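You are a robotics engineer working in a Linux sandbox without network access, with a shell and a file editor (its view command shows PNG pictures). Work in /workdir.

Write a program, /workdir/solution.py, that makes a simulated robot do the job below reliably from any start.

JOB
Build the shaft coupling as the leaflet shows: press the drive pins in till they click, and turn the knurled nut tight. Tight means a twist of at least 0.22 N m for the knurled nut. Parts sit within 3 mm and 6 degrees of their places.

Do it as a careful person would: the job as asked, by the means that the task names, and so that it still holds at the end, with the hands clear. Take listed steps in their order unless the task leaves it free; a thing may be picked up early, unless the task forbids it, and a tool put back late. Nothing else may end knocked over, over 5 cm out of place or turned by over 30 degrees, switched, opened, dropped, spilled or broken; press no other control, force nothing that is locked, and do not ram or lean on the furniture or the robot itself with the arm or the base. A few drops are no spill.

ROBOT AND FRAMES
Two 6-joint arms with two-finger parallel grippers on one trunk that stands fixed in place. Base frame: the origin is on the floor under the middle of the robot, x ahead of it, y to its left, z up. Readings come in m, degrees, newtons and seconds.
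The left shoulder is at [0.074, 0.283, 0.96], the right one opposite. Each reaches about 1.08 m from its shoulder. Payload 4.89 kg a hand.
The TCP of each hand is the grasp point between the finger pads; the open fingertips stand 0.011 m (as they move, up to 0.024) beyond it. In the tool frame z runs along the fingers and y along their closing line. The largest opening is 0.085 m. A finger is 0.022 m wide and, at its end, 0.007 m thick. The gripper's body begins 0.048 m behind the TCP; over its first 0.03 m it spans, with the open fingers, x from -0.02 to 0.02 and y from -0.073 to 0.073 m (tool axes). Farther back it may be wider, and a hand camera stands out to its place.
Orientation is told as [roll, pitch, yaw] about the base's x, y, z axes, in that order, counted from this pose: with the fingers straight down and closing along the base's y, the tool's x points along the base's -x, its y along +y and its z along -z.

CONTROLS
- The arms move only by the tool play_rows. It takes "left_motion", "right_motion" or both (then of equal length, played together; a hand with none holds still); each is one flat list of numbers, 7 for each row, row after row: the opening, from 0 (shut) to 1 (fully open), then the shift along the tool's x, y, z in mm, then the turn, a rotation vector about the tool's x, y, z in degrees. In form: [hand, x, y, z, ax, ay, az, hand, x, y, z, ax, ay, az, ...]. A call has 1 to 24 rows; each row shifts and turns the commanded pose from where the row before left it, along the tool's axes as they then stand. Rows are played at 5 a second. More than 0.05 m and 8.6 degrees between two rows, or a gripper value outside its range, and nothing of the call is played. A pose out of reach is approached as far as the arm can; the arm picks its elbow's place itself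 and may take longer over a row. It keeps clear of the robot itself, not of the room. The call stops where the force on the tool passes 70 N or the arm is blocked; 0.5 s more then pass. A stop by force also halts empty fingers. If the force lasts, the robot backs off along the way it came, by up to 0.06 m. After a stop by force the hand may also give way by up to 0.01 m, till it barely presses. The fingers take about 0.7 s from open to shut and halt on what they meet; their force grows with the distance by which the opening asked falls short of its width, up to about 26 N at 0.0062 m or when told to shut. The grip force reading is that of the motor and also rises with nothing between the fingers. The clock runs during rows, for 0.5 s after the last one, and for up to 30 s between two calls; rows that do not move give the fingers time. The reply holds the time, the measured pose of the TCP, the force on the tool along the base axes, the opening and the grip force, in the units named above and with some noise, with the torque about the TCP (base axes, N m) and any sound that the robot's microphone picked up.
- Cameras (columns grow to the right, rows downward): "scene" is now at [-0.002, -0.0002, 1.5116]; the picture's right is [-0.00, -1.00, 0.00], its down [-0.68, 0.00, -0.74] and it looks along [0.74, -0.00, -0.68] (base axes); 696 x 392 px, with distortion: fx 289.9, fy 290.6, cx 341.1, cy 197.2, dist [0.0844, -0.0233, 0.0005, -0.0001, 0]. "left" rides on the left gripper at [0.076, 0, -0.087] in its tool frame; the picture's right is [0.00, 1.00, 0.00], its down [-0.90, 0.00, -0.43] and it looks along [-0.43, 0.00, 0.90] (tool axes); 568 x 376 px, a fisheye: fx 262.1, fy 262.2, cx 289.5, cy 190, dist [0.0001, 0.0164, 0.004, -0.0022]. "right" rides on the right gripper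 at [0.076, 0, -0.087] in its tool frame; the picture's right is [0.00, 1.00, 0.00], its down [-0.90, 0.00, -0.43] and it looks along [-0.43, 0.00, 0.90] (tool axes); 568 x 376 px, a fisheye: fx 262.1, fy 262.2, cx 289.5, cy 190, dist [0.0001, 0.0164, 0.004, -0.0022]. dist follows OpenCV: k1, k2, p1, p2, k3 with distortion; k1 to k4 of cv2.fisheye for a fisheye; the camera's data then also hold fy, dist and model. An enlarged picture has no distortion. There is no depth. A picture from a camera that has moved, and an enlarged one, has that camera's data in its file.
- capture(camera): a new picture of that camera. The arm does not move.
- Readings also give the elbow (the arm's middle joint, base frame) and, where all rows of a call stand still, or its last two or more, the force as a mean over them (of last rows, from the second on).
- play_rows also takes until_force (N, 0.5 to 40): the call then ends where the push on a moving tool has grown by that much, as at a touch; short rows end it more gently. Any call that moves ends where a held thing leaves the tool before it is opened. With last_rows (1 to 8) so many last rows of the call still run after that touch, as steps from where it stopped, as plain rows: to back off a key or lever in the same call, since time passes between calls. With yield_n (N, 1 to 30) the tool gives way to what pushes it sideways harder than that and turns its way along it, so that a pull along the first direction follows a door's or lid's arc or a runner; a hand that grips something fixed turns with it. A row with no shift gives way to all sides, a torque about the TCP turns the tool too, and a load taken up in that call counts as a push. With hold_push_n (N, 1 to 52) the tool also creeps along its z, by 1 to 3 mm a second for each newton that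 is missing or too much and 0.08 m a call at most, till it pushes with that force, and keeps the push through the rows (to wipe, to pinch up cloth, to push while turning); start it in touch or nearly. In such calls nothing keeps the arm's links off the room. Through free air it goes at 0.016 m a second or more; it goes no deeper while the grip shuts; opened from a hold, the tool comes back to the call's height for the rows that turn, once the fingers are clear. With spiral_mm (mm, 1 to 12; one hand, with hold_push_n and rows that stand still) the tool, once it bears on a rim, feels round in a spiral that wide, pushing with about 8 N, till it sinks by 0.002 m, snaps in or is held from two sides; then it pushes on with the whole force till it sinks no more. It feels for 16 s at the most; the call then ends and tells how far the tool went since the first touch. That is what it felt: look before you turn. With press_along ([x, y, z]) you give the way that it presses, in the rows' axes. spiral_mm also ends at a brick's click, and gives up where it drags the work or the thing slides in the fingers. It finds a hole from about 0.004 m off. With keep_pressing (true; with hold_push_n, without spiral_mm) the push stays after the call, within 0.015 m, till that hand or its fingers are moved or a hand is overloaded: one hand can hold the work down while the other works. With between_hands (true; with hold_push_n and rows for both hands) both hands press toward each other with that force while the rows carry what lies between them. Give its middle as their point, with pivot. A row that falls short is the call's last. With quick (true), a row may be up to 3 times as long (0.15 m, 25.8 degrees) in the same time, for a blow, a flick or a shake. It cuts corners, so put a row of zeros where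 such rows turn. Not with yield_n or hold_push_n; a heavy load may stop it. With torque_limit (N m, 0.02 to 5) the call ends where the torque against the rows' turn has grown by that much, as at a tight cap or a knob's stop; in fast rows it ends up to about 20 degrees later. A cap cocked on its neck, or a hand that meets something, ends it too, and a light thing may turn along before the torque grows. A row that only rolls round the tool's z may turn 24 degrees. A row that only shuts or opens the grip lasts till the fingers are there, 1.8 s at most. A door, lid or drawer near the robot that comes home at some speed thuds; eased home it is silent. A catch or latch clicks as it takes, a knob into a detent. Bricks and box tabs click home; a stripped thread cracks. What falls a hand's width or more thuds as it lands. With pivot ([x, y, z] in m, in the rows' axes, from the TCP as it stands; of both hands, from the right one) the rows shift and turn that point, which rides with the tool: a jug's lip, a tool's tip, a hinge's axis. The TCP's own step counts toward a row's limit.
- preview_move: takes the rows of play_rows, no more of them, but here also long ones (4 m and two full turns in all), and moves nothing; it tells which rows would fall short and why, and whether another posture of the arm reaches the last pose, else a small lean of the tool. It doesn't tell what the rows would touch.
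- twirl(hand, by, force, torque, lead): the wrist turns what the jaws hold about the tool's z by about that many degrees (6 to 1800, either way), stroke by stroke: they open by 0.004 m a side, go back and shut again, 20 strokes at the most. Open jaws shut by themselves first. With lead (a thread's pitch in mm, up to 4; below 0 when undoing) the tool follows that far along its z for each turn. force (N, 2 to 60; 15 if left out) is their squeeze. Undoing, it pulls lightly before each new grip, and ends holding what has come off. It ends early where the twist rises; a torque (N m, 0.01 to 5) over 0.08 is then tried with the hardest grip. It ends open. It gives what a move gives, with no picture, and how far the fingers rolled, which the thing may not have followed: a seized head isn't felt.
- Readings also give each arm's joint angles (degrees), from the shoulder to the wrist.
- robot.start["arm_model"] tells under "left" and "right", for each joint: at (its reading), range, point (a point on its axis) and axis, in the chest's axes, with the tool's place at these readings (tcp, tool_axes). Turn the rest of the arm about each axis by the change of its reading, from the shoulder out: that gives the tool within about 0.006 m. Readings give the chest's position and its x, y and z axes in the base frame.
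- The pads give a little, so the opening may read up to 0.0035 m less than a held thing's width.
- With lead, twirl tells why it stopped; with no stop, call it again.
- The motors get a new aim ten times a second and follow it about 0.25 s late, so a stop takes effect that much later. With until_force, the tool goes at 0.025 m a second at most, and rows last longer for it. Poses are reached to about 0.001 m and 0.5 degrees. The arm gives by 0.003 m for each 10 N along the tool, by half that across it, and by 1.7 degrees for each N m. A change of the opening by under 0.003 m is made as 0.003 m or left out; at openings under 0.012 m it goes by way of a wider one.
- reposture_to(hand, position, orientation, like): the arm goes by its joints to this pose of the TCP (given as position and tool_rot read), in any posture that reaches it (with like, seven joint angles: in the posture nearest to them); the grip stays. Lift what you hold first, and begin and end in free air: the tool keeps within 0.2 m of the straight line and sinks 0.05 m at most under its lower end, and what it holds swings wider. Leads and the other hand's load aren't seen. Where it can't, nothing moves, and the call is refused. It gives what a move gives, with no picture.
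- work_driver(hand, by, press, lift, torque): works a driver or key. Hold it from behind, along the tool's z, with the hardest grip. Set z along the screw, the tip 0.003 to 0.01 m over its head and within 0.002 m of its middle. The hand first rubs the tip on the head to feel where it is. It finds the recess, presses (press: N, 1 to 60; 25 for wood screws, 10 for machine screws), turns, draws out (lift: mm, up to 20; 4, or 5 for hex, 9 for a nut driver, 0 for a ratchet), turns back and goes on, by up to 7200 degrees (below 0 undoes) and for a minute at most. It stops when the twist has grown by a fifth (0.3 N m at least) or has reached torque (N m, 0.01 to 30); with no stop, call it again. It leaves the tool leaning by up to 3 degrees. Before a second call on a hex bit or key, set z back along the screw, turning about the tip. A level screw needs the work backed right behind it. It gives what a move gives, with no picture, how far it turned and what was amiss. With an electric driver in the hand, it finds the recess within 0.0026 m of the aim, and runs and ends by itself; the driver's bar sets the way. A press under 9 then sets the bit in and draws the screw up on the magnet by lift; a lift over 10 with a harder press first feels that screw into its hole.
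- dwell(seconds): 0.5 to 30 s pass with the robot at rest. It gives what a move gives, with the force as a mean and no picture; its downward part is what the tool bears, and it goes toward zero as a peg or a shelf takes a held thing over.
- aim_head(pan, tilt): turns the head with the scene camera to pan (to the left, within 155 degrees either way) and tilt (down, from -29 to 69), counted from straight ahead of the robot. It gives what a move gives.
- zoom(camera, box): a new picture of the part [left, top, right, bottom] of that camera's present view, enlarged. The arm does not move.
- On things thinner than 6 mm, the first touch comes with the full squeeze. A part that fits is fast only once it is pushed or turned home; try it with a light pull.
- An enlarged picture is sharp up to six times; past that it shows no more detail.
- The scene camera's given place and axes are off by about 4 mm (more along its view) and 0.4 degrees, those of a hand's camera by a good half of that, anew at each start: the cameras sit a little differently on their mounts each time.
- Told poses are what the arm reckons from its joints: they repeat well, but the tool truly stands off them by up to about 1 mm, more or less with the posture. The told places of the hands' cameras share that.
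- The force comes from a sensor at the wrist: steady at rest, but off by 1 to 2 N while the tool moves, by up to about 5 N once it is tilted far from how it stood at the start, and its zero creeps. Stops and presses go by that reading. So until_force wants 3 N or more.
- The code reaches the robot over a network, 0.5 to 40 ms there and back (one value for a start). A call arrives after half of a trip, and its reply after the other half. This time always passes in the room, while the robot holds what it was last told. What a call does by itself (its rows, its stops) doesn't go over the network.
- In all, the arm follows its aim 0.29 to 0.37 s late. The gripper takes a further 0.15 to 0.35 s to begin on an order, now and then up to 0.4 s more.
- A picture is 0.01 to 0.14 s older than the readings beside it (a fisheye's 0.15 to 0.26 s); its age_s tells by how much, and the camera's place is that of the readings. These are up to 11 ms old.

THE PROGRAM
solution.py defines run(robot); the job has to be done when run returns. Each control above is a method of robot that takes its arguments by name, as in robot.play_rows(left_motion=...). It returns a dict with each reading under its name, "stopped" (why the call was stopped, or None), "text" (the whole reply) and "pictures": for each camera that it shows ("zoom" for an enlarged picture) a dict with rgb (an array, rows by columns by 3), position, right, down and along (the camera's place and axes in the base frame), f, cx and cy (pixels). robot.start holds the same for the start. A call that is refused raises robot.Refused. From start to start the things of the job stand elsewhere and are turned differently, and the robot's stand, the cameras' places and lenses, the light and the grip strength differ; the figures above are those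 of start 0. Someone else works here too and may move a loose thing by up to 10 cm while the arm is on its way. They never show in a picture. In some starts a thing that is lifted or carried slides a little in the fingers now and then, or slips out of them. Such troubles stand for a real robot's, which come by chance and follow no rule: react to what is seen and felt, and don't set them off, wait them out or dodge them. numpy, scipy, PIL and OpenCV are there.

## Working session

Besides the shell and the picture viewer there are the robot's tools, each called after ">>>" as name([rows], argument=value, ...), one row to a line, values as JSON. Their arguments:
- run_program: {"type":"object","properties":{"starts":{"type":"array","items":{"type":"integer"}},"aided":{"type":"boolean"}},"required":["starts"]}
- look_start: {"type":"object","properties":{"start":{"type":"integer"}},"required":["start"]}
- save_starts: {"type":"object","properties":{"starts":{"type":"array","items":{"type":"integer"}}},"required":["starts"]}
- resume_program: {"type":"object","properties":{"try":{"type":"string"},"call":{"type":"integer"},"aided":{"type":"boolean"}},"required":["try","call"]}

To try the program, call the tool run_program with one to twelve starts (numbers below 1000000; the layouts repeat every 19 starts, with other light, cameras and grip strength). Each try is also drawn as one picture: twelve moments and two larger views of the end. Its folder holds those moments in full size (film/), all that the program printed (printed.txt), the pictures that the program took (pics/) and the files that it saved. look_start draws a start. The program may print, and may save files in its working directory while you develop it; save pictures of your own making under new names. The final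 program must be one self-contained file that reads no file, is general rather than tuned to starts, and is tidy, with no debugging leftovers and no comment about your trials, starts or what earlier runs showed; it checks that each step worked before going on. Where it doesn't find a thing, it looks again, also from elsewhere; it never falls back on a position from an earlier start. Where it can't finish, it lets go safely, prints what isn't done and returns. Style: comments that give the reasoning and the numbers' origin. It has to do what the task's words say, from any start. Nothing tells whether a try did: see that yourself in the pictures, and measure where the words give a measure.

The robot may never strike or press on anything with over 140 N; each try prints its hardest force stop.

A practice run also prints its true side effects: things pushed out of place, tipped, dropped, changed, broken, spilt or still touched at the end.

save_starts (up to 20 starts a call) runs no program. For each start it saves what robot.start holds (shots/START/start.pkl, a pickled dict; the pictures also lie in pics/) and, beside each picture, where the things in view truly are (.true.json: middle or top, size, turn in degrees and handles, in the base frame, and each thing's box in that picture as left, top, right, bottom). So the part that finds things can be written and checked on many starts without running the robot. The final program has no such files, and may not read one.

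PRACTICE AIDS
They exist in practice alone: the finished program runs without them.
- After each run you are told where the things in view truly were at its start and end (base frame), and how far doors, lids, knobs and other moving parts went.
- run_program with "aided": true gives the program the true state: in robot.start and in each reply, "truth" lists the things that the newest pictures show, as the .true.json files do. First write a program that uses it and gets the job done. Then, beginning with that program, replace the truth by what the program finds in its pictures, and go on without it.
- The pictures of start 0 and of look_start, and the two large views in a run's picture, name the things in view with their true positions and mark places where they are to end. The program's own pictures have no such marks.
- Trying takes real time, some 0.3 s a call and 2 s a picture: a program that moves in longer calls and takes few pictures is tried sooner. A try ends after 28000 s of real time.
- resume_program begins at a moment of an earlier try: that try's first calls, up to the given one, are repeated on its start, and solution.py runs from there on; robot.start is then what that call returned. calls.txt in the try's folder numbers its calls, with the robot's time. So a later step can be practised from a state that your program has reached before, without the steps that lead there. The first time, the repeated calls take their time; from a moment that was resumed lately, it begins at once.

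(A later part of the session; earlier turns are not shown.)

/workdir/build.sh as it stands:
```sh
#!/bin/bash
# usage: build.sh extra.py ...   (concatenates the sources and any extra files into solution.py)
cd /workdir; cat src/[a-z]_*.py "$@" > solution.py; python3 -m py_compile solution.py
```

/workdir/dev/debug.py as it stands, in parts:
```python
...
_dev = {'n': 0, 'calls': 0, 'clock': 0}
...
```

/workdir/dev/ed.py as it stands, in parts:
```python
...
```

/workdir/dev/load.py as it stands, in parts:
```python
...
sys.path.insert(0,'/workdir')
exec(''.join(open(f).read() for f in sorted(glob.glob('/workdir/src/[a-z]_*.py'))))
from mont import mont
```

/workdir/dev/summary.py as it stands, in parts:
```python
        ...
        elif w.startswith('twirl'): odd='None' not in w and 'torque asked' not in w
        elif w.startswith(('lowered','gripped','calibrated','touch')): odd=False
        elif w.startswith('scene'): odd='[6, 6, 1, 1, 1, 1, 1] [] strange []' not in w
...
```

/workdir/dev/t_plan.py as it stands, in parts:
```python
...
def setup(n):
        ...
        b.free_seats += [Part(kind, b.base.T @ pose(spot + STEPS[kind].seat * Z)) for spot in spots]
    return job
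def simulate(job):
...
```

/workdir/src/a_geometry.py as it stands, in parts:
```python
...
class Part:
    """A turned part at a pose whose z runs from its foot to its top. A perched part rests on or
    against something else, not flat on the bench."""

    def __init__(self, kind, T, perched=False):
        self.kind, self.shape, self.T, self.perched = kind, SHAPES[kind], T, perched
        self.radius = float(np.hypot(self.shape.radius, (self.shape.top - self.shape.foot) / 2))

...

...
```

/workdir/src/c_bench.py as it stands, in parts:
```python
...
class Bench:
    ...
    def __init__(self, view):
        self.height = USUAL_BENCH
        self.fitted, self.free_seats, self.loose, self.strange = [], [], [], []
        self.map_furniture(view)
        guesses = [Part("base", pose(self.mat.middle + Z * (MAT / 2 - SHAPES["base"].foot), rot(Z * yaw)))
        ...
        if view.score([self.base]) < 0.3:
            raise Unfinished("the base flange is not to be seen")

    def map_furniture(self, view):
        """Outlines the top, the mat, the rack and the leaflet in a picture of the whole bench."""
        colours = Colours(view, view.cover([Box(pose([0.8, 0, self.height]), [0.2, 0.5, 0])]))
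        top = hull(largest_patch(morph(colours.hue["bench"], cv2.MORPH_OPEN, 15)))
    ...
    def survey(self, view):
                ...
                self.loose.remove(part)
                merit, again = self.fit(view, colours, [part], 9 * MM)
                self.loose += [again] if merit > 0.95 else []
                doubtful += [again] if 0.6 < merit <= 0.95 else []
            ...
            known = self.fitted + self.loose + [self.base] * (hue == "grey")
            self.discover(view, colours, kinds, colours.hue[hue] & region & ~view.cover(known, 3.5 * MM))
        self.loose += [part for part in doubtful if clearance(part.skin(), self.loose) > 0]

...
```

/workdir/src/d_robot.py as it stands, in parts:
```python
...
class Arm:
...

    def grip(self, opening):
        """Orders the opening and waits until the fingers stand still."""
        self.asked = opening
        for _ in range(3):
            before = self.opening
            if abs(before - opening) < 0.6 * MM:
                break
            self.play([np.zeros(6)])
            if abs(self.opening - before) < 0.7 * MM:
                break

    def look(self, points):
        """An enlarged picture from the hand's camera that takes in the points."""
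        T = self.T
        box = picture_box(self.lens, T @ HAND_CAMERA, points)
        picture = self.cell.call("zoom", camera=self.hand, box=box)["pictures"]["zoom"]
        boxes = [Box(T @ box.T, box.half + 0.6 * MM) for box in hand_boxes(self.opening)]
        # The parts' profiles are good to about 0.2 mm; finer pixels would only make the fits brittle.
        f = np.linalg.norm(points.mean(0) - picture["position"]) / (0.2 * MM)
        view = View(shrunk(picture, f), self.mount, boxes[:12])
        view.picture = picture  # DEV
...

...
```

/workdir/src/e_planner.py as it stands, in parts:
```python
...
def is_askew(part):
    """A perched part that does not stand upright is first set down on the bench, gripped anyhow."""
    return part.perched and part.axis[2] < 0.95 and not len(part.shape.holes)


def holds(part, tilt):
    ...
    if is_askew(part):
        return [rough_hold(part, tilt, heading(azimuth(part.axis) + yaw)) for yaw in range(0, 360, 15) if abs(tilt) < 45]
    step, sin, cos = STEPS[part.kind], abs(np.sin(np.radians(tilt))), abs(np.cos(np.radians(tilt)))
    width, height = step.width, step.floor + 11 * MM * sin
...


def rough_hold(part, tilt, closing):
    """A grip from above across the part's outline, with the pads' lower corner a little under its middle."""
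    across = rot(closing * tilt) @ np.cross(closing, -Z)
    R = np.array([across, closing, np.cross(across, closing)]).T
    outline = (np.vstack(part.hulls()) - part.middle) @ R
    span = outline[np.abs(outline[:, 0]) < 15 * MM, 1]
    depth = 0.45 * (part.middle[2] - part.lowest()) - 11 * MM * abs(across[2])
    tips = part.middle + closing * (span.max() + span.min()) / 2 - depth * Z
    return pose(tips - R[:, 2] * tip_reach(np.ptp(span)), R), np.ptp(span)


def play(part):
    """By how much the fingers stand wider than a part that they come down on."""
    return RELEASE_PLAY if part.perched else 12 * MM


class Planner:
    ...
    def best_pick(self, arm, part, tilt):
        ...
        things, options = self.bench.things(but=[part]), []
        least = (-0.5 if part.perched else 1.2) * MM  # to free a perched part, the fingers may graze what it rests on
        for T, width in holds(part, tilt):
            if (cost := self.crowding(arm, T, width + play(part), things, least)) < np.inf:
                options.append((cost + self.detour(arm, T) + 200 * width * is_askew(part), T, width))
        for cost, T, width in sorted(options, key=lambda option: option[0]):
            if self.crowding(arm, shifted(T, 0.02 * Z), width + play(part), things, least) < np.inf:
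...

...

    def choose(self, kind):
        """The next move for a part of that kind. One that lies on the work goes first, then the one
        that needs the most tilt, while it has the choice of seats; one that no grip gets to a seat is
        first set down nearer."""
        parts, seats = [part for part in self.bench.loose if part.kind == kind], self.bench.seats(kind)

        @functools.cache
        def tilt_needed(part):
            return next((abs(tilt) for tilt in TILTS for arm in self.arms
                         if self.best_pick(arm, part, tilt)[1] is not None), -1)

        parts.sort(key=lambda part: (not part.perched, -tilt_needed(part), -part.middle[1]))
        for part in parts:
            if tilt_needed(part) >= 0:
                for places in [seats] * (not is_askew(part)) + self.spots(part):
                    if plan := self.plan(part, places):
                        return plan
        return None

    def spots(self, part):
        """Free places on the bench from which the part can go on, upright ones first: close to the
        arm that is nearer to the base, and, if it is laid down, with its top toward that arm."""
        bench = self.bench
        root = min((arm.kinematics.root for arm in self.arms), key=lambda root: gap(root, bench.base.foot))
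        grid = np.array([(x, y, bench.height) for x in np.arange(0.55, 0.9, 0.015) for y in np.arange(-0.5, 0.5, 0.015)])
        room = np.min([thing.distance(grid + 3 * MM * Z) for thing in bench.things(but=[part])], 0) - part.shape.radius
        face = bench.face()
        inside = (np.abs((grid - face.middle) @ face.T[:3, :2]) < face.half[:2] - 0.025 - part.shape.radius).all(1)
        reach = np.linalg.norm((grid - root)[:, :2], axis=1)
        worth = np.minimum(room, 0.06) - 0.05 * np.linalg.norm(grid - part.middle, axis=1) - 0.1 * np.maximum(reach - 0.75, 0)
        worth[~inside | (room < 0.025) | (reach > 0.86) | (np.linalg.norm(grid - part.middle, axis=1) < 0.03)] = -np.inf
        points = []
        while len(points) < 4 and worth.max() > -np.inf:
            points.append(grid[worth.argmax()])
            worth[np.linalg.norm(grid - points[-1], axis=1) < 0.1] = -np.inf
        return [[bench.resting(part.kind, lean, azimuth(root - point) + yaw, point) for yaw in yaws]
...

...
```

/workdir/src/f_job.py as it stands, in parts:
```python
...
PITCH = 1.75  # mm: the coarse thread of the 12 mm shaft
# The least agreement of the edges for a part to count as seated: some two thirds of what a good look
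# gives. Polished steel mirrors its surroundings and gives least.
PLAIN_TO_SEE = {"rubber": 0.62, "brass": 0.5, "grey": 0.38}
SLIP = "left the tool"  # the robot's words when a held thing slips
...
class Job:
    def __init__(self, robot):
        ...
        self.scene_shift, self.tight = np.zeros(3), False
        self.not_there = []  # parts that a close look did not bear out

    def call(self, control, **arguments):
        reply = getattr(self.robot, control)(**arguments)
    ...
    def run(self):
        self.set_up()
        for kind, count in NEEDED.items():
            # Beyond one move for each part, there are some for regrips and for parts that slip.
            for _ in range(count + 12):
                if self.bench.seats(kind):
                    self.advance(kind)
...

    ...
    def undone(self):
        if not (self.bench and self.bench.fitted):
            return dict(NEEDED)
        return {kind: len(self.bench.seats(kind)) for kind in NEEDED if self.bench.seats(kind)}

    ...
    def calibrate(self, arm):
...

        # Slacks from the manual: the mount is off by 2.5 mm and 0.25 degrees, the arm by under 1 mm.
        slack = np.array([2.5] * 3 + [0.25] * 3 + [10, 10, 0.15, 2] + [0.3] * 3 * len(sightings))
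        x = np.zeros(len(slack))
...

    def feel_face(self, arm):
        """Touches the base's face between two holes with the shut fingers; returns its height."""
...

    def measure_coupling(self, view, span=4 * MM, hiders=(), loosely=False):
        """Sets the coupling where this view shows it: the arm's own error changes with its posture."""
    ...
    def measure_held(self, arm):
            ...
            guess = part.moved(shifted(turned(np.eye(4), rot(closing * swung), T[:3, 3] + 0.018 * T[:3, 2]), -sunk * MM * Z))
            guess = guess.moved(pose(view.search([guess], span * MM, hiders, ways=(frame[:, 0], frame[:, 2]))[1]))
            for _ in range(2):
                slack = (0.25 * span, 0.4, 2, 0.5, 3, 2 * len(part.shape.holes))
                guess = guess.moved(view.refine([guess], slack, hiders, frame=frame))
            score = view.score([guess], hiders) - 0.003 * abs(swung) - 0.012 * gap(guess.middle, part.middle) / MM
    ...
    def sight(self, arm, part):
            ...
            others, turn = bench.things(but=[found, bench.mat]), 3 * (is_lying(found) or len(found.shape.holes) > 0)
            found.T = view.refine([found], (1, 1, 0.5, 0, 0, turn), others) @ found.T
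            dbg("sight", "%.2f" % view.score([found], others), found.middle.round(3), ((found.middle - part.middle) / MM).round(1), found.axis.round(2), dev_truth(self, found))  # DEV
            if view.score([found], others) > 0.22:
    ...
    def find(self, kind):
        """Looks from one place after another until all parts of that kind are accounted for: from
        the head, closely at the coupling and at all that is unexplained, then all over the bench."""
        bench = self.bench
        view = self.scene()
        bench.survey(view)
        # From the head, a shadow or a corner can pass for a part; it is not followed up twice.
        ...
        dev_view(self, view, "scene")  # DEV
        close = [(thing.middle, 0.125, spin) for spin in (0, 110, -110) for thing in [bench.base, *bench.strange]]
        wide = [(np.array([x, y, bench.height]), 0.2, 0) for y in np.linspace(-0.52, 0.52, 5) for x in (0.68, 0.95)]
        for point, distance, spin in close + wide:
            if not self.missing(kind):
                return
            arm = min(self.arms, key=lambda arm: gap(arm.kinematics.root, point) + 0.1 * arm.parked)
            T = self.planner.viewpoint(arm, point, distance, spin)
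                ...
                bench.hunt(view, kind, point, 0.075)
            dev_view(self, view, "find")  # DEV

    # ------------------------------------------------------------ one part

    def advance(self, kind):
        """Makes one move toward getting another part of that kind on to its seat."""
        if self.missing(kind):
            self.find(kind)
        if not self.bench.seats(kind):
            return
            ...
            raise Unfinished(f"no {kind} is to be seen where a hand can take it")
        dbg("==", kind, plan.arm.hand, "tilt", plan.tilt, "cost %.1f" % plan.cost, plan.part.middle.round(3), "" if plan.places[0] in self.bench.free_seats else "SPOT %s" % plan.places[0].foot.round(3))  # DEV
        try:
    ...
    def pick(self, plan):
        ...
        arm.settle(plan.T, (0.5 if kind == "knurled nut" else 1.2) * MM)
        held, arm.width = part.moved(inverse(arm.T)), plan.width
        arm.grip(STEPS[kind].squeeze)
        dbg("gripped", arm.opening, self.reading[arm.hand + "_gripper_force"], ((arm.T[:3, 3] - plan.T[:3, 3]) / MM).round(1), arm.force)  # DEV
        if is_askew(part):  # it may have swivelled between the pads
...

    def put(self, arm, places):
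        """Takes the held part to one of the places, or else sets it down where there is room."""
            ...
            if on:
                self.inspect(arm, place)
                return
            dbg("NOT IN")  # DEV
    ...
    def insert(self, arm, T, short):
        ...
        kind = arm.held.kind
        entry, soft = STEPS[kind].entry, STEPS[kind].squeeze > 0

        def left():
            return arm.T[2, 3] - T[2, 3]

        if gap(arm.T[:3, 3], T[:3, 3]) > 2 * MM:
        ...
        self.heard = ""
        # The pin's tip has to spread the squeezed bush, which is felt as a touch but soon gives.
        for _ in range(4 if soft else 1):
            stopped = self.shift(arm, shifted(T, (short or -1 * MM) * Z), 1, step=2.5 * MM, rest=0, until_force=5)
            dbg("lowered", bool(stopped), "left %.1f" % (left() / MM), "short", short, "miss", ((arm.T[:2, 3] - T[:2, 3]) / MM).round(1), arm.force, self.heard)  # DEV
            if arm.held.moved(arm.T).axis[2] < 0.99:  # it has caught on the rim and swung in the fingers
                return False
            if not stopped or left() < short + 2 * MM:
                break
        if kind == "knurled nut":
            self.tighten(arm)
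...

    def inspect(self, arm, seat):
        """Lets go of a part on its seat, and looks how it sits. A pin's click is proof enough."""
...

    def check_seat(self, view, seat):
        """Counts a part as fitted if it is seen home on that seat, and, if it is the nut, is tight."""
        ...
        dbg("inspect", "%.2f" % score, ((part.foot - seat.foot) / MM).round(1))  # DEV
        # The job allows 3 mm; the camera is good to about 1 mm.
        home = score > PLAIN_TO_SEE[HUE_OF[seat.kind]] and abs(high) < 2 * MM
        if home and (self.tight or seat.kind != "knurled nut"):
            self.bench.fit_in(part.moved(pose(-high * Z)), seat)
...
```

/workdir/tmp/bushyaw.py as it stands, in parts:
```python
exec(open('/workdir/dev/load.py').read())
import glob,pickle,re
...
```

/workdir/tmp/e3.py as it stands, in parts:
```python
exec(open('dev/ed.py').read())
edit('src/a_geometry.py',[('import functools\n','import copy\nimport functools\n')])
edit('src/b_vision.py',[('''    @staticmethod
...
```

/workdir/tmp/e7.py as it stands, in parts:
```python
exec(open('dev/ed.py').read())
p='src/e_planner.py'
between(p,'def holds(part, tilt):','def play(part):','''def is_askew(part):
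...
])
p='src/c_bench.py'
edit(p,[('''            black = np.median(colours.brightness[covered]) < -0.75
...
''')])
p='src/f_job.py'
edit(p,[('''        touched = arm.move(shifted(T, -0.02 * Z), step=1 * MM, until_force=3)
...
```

```bash
cd /workdir
cat > tmp/e8.py <<'E'
import sys; sys.path.insert(0,'/workdir/dev')
from ed import *
A,C,D,P,F=['/workdir/src/'+n for n in ('a_geometry.py','c_bench.py','d_robot.py','e_planner.py','f_job.py')]
edit(A,[('''    """A turned part at a pose whose z runs from its foot to its top. A perched part rests on or
    against something else, not flat on the bench."""
''','''    """A turned part at a pose whose z runs from its foot to its top. A perched part rests on or
    against something else, not flat on the bench; a cramped one has no room for the usual grip."""
'''),('''        self.kind, self.shape, self.T, self.perched = kind, SHAPES[kind], T, perched
''','''        self.kind, self.shape, self.T = kind, SHAPES[kind], T
        self.perched = self.cramped = perched
''')])
between(D,'    def grip(self, opening):','    def look(self','''    def grip(self, opening):
        """Orders the opening and waits until the fingers stand still. The order is not repeated
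        while they move: a small change is made as 3 mm, so they would overshoot."""
        self.asked, ordered = opening, False
        for _ in range(4):
            before = self.opening
            if abs(before - opening) < 0.6 * MM:
                break
            if not ordered:
                ordered = not self.play([np.zeros(6)])
                continue
            self.cell.call("dwell", seconds=0.5)
            if abs(self.opening - before) < 0.7 * MM:
                break

    def grip_force(self):
        """The mean of three readings: one alone scatters by a third of a newton."""
        return np.mean([self.cell.call("dwell", seconds=0.5)[self.hand + "_gripper_force"] for _ in range(3)])

''')
edit(C,[('''        self.fitted, self.free_seats, self.loose, self.strange = [], [], [], []
''','''        self.fitted, self.loose, self.strange = [], [], []
'''),('''            raise Unfinished("the base flange is not to be seen")
''','''            raise Unfinished("the base flange is not to be seen")
        spots = {1: [np.zeros(3)], 6: [HOLE_CIRCLE * heading(60 * k) for k in range(6)]}
        self.free_seats = [Part(kind, self.base.T @ pose(spot + STEPS[kind].seat * Z))
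                           for kind, count in NEEDED.items() for spot in spots[count]]
'''),('''                merit, again = self.fit(view, colours, [part], 9 * MM)
''','''                merit, again = self.fit(view, colours, [part] if self.seats(part.kind) else [], 9 * MM)
'''),('''            self.discover(view, colours, kinds, colours.hue[hue] & region & ~view.cover(known, 3.5 * MM))
''','''            mask = colours.hue[hue] & region & ~view.cover(known, 3.5 * MM)
            self.discover(view, colours, [kind for kind in kinds if self.seats(kind)], mask)
''')])
edit(P,[('''    """A perched part that does not stand upright is first set down on the bench, gripped anyhow."""
    return part.perched and part.axis[2] < 0.95 and not len(part.shape.holes)
''','''    """A cramped part that does not stand upright is first set down in the open, gripped anyhow."""
    return part.cramped and part.axis[2] < 0.95 and not len(part.shape.holes)
'''),('''        return [rough_hold(part, tilt, heading(azimuth(part.axis) + yaw)) for yaw in range(0, 360, 15) if abs(tilt) < 45]
''','''        return [rough_hold(part, tilt, heading(azimuth(part.axis) + yaw), aside * MM)
                for yaw in range(0, 360, 15) for aside in (0, -6, 6) if abs(tilt) < 45]
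'''),('''def rough_hold(part, tilt, closing):
    """A grip from above across the part's outline, with the pads' lower corner a little under its middle."""
''','''def rough_hold(part, tilt, closing, aside):
    """A grip from above across the part's outline, with the pads' lower corner a little under its
    middle, and the pads so far aside of it."""
'''),('''    span = outline[np.abs(outline[:, 0]) < 15 * MM, 1]
''','''    span = outline[np.abs(outline[:, 0] - aside) < 15 * MM, 1]
'''),('''    tips = part.middle + closing * (span.max() + span.min()) / 2 - depth * Z
''','''    tips = part.middle + closing * (span.max() + span.min()) / 2 + aside * np.cross(closing, -Z) - depth * Z
'''),('''    return RELEASE_PLAY if part.perched else 12 * MM
''','''    return RELEASE_PLAY if part.cramped else 12 * MM
'''),('''        least = (-0.5 if part.perched else 1.2) * MM  # to free a perched part, the fingers may graze what it rests on
''','''        least = (-0.5 if part.cramped else 1.2) * MM  # to free a cramped part, the fingers may graze what is by it
'''),('''                options.append((cost + self.detour(arm, T) + 200 * width * is_askew(part), T, width))
''','''                if is_askew(part):  # a narrow, centred grip holds best
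                    cost += (0.2 * width + 0.3 * abs(apply(inverse(T), part.middle)[0])) / MM
                options.append((cost + self.detour(arm, T), T, width))
''')])
between(P,'    def choose(self, kind):','    def spots(self','''    def choose(self, kind):
        """The next move for a part of that kind, or None. One that lies on the work goes first, then
        the one that needs the most tilt, while it has the choice of seats; one that no grip gets to a
        seat is first set down nearer."""
        parts, seats = [part for part in self.bench.loose if part.kind == kind], self.bench.seats(kind)

        def tilt_needed(part):
            return next((abs(tilt) for tilt in TILTS for arm in self.arms
                         if self.best_pick(arm, part, tilt)[1] is not None), None)

        for cramped in (False, True):
            for part in parts:
                part.cramped = part.perched or cramped
            tilts = {part: tilt for part in parts if (tilt := tilt_needed(part)) is not None}
            for part in sorted(tilts, key=lambda part: (not part.perched, -tilts[part], -part.middle[1])):
                for places in [seats] * (not is_askew(part)) + self.spots(part):
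                    if plan := self.plan(part, places):
                        return plan
        return None

    def touch(self, arm, points):
        """The best tool pose that has the shut fingertips on one of the points, or None. Of tilted
        fingertips it is the lower edge that touches."""
        options = []
        for point, tilt, spin in itertools.product(points, (0, 10, 20), range(0, 360, 30)):
            R = rot(tilt * heading(azimuth(arm.kinematics.root - point) + 90)) @ rot(Z * spin) @ FINGERS_DOWN
            edge = np.sign(np.round(R[2, :2], 2)) * [-11 * MM, -7 * MM]
            T = pose(point - R @ [*edge, tip_reach(0)], R)
            cost = self.crowding(arm, shifted(T, 6 * MM * Z), 0, self.bench.things(), 2 * MM)
            if cost < np.inf and arm.kinematics.solve(T):
                options.append((cost + tilt + self.detour(arm, T), T))
        options.sort(key=lambda option: option[0])
        return next((T for _, T in options if arm.kinematics.solve(shifted(T, 0.06 * Z), 0.6)), None)

''')
edit(F,[('''PLAIN_TO_SEE = {"rubber": 0.62,''','''PLAIN_TO_SEE = {"rubber": 0.8,'''),
('''# The least agreement of the edges for a part to count as seated: some two thirds of what a good look
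# gives. Polished steel mirrors its surroundings and gives least.
''','''# The least agreement of the edges for a part to count as seated. A good look gives 0.9 for the matt
# bush, which must not pass when it hangs aslant, and 0.5 to 0.8 for metal, which mirrors its surroundings.
'''),
('''        for kind, count in NEEDED.items():
            spots = [HOLE_CIRCLE * heading(60 * k) for k in range(6)] if count == 6 else [np.zeros(3)]
            bench.free_seats += [Part(kind, bench.base.T @ pose(spot + STEPS[kind].seat * Z)) for spot in spots]
''',''),
('''        if not (self.bench and self.bench.fitted):
''','''        if not self.bench:
'''),
('''            found.T = view.refine([found], (1, 1, 0.5, 0, 0, turn), others) @ found.T
''','''            found.T, found.cramped = view.refine([found], (1, 1, 0.5, 0, 0, turn), others) @ found.T, part.cramped
'''),
('''        held, arm.width = part.moved(inverse(arm.T)), plan.width
        arm.grip(STEPS[kind].squeeze)
''','''        arm.width = plan.width
        arm.grip(STEPS[kind].squeeze)
        if STEPS[kind].squeeze and not part.cramped and not is_lying(part):
            self.ease_grip(arm, part)
            above = pose(above[:3, 3] - plan.T[:3, 3] + arm.T[:3, 3], arm.T[:3, :3])
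        held = part.moved(inverse(arm.T))
'''),
('''    def put(self, arm, places):''','''    def ease_grip(self, arm, bush):
        """A bush is not quite round. Where it is widest the grip pinches its bore, and it would wedge
        on the pin; that shows as over 1.8 N. So it is taken again a little farther round."""
        first, others = arm.T, self.bench.things(but=[bush])
        turns = [turned(first, rot(Z * angle), bush.foot) for angle in (22, -22, 11, -11)]
        for T in [T for T in turns if self.planner.crowding(arm, T, 0.03, others, margin=0.6) < np.inf][::2]:
            force = arm.grip_force()
            dbg("force %.1f" % force)  # DEV
            if force < 1.8:
                return
            arm.grip(0.03)
            arm.move(T)
            arm.settle(T, 1 * MM)
            arm.grip(STEPS[bush.kind].squeeze)

    def put(self, arm, places):'''),
])
between(F,'    def feel_face(self, arm):','    def measure_coupling(','''    def poke(self, arm, points, above, below, force):
        """Comes down on one of the points with the shut fingers, from so far above it to so far below
        or until they push with that force. Returns the height at which they were stopped, or None."""
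        T = self.planner.touch(arm, points)
        if T is None:
            return None
        arm.grip(0.0)
        self.travel(arm, shifted(T, 0.06 * Z))
        arm.move(shifted(T, above * Z), step=0.02, rest=0)
        touched = arm.move(shifted(T, -below * Z), step=force / 3 * MM, until_force=force)
        height = apply(arm.T, HandModel.points(0)[0])[:, 2].min()
        dbg("touch", bool(touched), "%.1f" % ((height - points[0][2]) / MM), arm.force, arm.opening)  # DEV
        arm.move(shifted(T, 0.06 * Z), step=0.02, rest=0)
        arm.grip(FULL_OPENING)
        return height if touched else None

''')
E
sed -n 1,5p tmp/e8.py >/dev/null; grep -n "feel_face" src/f_job.py
```

```text
160:        start = pose([*bench.base.foot[:2], self.feel_face(arm)], bench.base.T[:3, :3])
182:    def feel_face(self, arm):
```

```bash
cd /workdir && cat >> tmp/e8.py <<'E'
edit(F,[('''        start = pose([*bench.base.foot[:2], self.feel_face(arm)], bench.base.T[:3, :3])
''','''        between_holes = apply(bench.base.T, np.array([46 * MM * heading(30 + 60 * k) for k in range(6)]))
        felt = self.poke(arm, between_holes, 0.018, 0.022, 3)
        start = pose([*bench.base.foot[:2], felt or bench.base.foot[2]], bench.base.T[:3, :3])
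'''),
('''[10, 10, 0.15, 2] + [0.3]''','''[10, 10, 0.15 if felt else 5, 2] + [0.3]'''),
('''            guess = guess.moved(pose(view.search([guess], span * MM, hiders, ways=(frame[:, 0], frame[:, 2]))[1]))
            for _ in range(2):
                slack = (0.25 * span, 0.4, 2, 0.5, 3, 2 * len(part.shape.holes))
''','''            # Squeezed, the bush looks farther off than it is; it is not shifted sideways on that account.
            sideways = 0.0 if STEPS[part.kind].squeeze and span == 2 else 1.0
            guess = guess.moved(pose(view.search([guess], span * MM, hiders, (sideways * level, frame[:, 2]))[1]))
            for _ in range(2):
                slack = (0.25 * span * sideways, 0.4, 2, 0.5, 3, 2 * len(part.shape.holes))
'''),
('''        """Looks from one place after another until all parts of that kind are accounted for: from
        the head, closely at the coupling and at all that is unexplained, then all over the bench."""
        bench = self.bench
        view = self.scene()
''','''        """Looks from one place after another until all parts of that kind are accounted for and one
        can be taken: from the head, closely at the coupling and at all that is in doubt, then all
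        over the bench. Returns the plan for the next move, if there is one."""
        bench = self.bench
        view = self.scene()
'''),
('''        close = [(thing.middle, 0.125, spin) for spin in (0, 110, -110) for thing in [bench.base, *bench.strange]]
''','''        doubts = [bench.base, *bench.strange]
        if not self.missing(kind):
            bench.strange = []  # shadows and reflections, most likely, since nothing is missing
            if plan := self.planner.choose(kind):
                return plan
            doubts += [part for part in bench.loose if part.kind == kind]
            bench.loose = [part for part in bench.loose if part.kind != kind]
        close = [(thing.middle, 0.125, spin) for spin in (0, 110, -110) for thing in doubts]
'''),
('''            if not self.missing(kind):
                return
            arm = min(''','''            arm = min('''),
('''            dev_view(self, view, "find")  # DEV
''','''            dev_view(self, view, "find")  # DEV
            if not self.missing(kind):
                break
        return self.planner.choose(kind) if bench.seats(kind) else None
'''),
])
between(F,'''        if self.missing(kind):
            self.find(kind)
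        if not self.bench.seats(kind):''','''        dbg("==", kind''','''        plan = not self.missing(kind) and self.planner.choose(kind) or self.find(kind)
        if not plan and self.bench.seats(kind):
            self.bench.loose = [part for part in self.bench.loose if not part.perched]
            plan = self.find(kind)
        if not self.bench.seats(kind):
            return
        if not plan:
            raise Unfinished(f"no {kind} is to be seen where a hand can take it")
        for seat in self.bench.seats("rubber bush") if plan.part.perched else []:
            if gap(plan.part.middle, seat.foot) < 8 * MM and abs(plan.part.axis[2]) > 0.9 and seat not in self.tamped:
                self.bench.loose.remove(plan.part)
                self.tamp(plan.arm, seat)
                return
''')
edit(F,[('''        self.not_there = []  # parts that a close look did not bear out
''','''        self.not_there = []  # parts that a close look did not bear out
        self.tamped = []  # seats on which a bush has been pushed down in vain
'''),
('''        entry, soft = STEPS[kind].entry, STEPS[kind].squeeze > 0

        def left():
            return arm.T[2, 3] - T[2, 3]
''','''        entry, home = STEPS[kind].entry, arm.held.moved(T).foot

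        def left():
            return arm.held.moved(arm.T).foot[2] - home[2]
'''),
('''        # The pin's tip has to spread the squeezed bush, which is felt as a touch but soon gives.
        for _ in range(4 if soft else 1):
            stopped = self.shift(arm, shifted(T, (short or -1 * MM) * Z), 1, step=2.5 * MM, rest=0, until_force=5)
''','''        # The pin's tip may have to spread the squeezed bush, which is felt as a touch but soon gives.
        for _ in range(3 if kind == "rubber bush" else 1):
            stopped = self.shift(arm, shifted(T, (short or -1 * MM) * Z), 1, step=2.5 * MM, rest=0, until_force=5)
'''),
('''            if arm.held.moved(arm.T).axis[2] < 0.99:  # it has caught on the rim and swung in the fingers
                return False
            if not stopped or left() < short + 2 * MM:
                break
''','''            if not stopped or SLIP in stopped or left() < short + 2 * MM:
                break
        if kind == "rubber bush":  # once the pin's tip is in, it can be pushed on from above
            return left() < entry - 3 * MM and gap(arm.held.moved(arm.T).foot, home) < 4 * MM
'''),
])
between(F,'    def inspect(self, arm, seat):','    def check_seat(','''    def release(self, arm, seat):
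        """Lets go of a part on its seat, and sees that it is home. For a pin, its click is proof enough."""
        clicked = seat.kind == "drive pin" and "snap" in self.heard
        self.rise(arm)
        if self.inspect(arm, seat):
            return
        if clicked:
            self.bench.fit_in(seat, seat)
        elif seat.kind == "rubber bush":
            self.tamp(arm, seat)

    def tamp(self, arm, seat):
        """A bush that hangs aslant on its pin is wedged; the flat fingertips set it straight, and it drops."""
        dbg("TAMP")  # DEV
        self.tamped.append(seat)
        self.poke(arm, [seat.foot + seat.shape.top * Z], 0.028, 0, 9)
        if not arm.parked:
            self.inspect(arm, seat)

    def inspect(self, arm, seat):
        view = arm.look(np.vstack([seat.skin(), around(self.bench.base.foot, 0.05, 0, 0.02), around(seat.foot, 0.02)]))
        self.measure_coupling(view, hiders=[seat])
        home = self.check_seat(view, seat)
        dev_view(self, view, "inspect")  # DEV
        return home

''')
edit(F,[('''                self.inspect(arm, place)
''','''                self.release(arm, place)
'''),('''        # The job allows 3 mm; the camera is good to about 1 mm.
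        home = score > PLAIN_TO_SEE[HUE_OF[seat.kind]] and abs(high) < 2 * MM
''','''        # The job allows 3 mm, and a part that has stuck on its way is off by far more.
        home = score > PLAIN_TO_SEE[HUE_OF[seat.kind]] and abs(high) < 2.5 * MM
''')])
E
cp -r src tmp/src_020 && python3 tmp/e8.py && ./build.sh dev/debug.py && cat dev/load.py && cat > dev/t_stuck.py <<'E'
exec(open('/workdir/dev/state.py').read())
import sys
for path,kind in [a.split(':') for a in sys.argv[1:]]:
    job,v=restore(path); kind=[k for k in NEEDED if kind in k][0]
    for p in job.bench.loose: p.cramped=p.perched
    t0=time.time(); p=job.planner.choose(kind)
    print(path,'%.0fs'%(time.time()-t0),p and (p.arm.hand,p.tilt,round(p.cost,1),p.part.cramped,round(p.width*1e3),p.part.middle.round(3),p.places[0].middle.round(3),p.places[0].axis.round(2)))
E
python3 dev/t_stuck.py runs/020_start207/s0156_scene.pkl:pin runs/020_start200/s0201_find.pkl:pin
```

```text
import glob,pickle,sys
sys.path.insert(0,'/workdir')
exec(''.join(open(f).read() for f in sorted(glob.glob('/workdir/src/[a-z]_*.py'))))
from mont import mont
runs/020_start207/s0156_scene.pkl 7s ('right', 0, np.float64(6.3), True, 16, array([0.816, 0.064, 0.748]), array([ 0.7  , -0.26 ,  0.748]), array([-0.97, -0.24, -0.09]))
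runs/020_start200/s0201_find.pkl 7s ('right', 0, np.float64(7.0), True, 20, array([ 0.701, -0.073,  0.751]), array([ 0.64 , -0.185,  0.747]), array([-0.92, -0.37, -0.09]))
```

```bash
cd /workdir && python3 - <<'E'
import sys; sys.path.insert(0,'dev')
from ed import *
edit('src/f_job.py',[('''        for seat in self.bench.seats("rubber bush") if plan.part.perched else []:
            if gap(plan.part.middle, seat.foot) < 8 * MM and abs(plan.part.axis[2]) > 0.9 and seat not in self.tamped:
                self.bench.loose.remove(plan.part)
                self.tamp(plan.arm, seat)
                return
''','''        if kind == "rubber bush" and plan.part.perched and abs(plan.part.axis[2]) > 0.9:
            for seat in self.bench.seats(kind):
                if gap(plan.part.middle, seat.foot) < 8 * MM and seat not in self.tamped:
                    self.bench.loose.remove(plan.part)
                    self.tamp(plan.arm, seat)
                    return
''')])
s=open('dev/t_plan.py').read()
i=s.index("    for kind, count in NEEDED.items():\n        spots"); j=s.index("    return job")
open('dev/t_plan.py','w').write(s[:i]+s[j:])
s=open('dev/summary.py').read()
s=s.replace("('lowered','gripped','calibrated','touch')","('lowered','gripped','calibrated','touch','force')")
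open('dev/summary.py','w').write(s)
E
cat > dev/x_drop.py <<'E'

_put = Job.put
def put(self, arm, places):
    if 'rng' not in _dev: _dev['rng'] = np.random.default_rng(int(abs(self.robot.start['pictures']['scene']['position'][2]) * 1e7) + 1); _dev['drops'] = {}
    rng, kind = _dev['rng'], arm.held.kind
    if places[0] in self.bench.free_seats and _dev['drops'].get(kind, 0) < (2 if NEEDED[kind] > 1 else 1) and rng.random() < (0.2 if NEEDED[kind] > 1 else 0.4):
        _, place, T, short = self.planner.best_place(arm, arm.held, arm.width, places)
        poses = place and self.planner.route(arm, shifted(T, self.planner.approach(place) * Z))
        if poses and len(poses) > 2:
            _dev['drops'][kind] = _dev['drops'].get(kind, 0) + 1
            k = max(1, len(poses) - rng.integers(0, 3)) if rng.random() < 0.6 else rng.integers(1, len(poses))
            self.carry(arm, lambda: arm.move(*poses[:k], rest=0))
            dbg('INJECT', kind, (arm.held.moved(arm.T).middle - self.bench.base.foot).round(3))
            arm.asked = arm.width + 0.008
            arm.move(*poses[k:k + 2], rest=3)
            raise Lost
    return _put(self, arm, places)
Job.put = put
E
./build.sh dev/debug.py && python3 dev/t_plan.py 3 6 | cut -c1-400
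```

```text
3 4s pinR125>SPOT(13.4) pinL-60(7.6) pinR-50(6.2) pinL10(2.0) pinR20(2.6) pinL0(1.4) pinL10(1.7) busR20(3.0) busR0(0.7) busL0(1.7) busL0(0.8) busL0(1.0) busR-10(3.4) rinR0+8(6.0) flaR0+4(1.5) colR0+4(1.9) wasR0(1.3) nutR0(0.7)
6 1s pinR30(5.0) pinL20(2.8) pinL0(0.4) pinL0(0.4) pinL10(1.8) pinL10(2.1) busL30(4.1) busL0(0.9) busL0(0.8) busL-10(2.0) busL10(2.2) busL10(2.4) rinR20+24(9.5) flaR20(1.9) colL0+4(3.1) wasR10(3.4) nutR20>SPOT(2.5) nutL0(2.1)
```

```bash
cd /workdir && ./build.sh dev/debug.py dev/x_drop.py && rm -f runs/01[5-9]_*/pics/*
```

```text
(no output)
```

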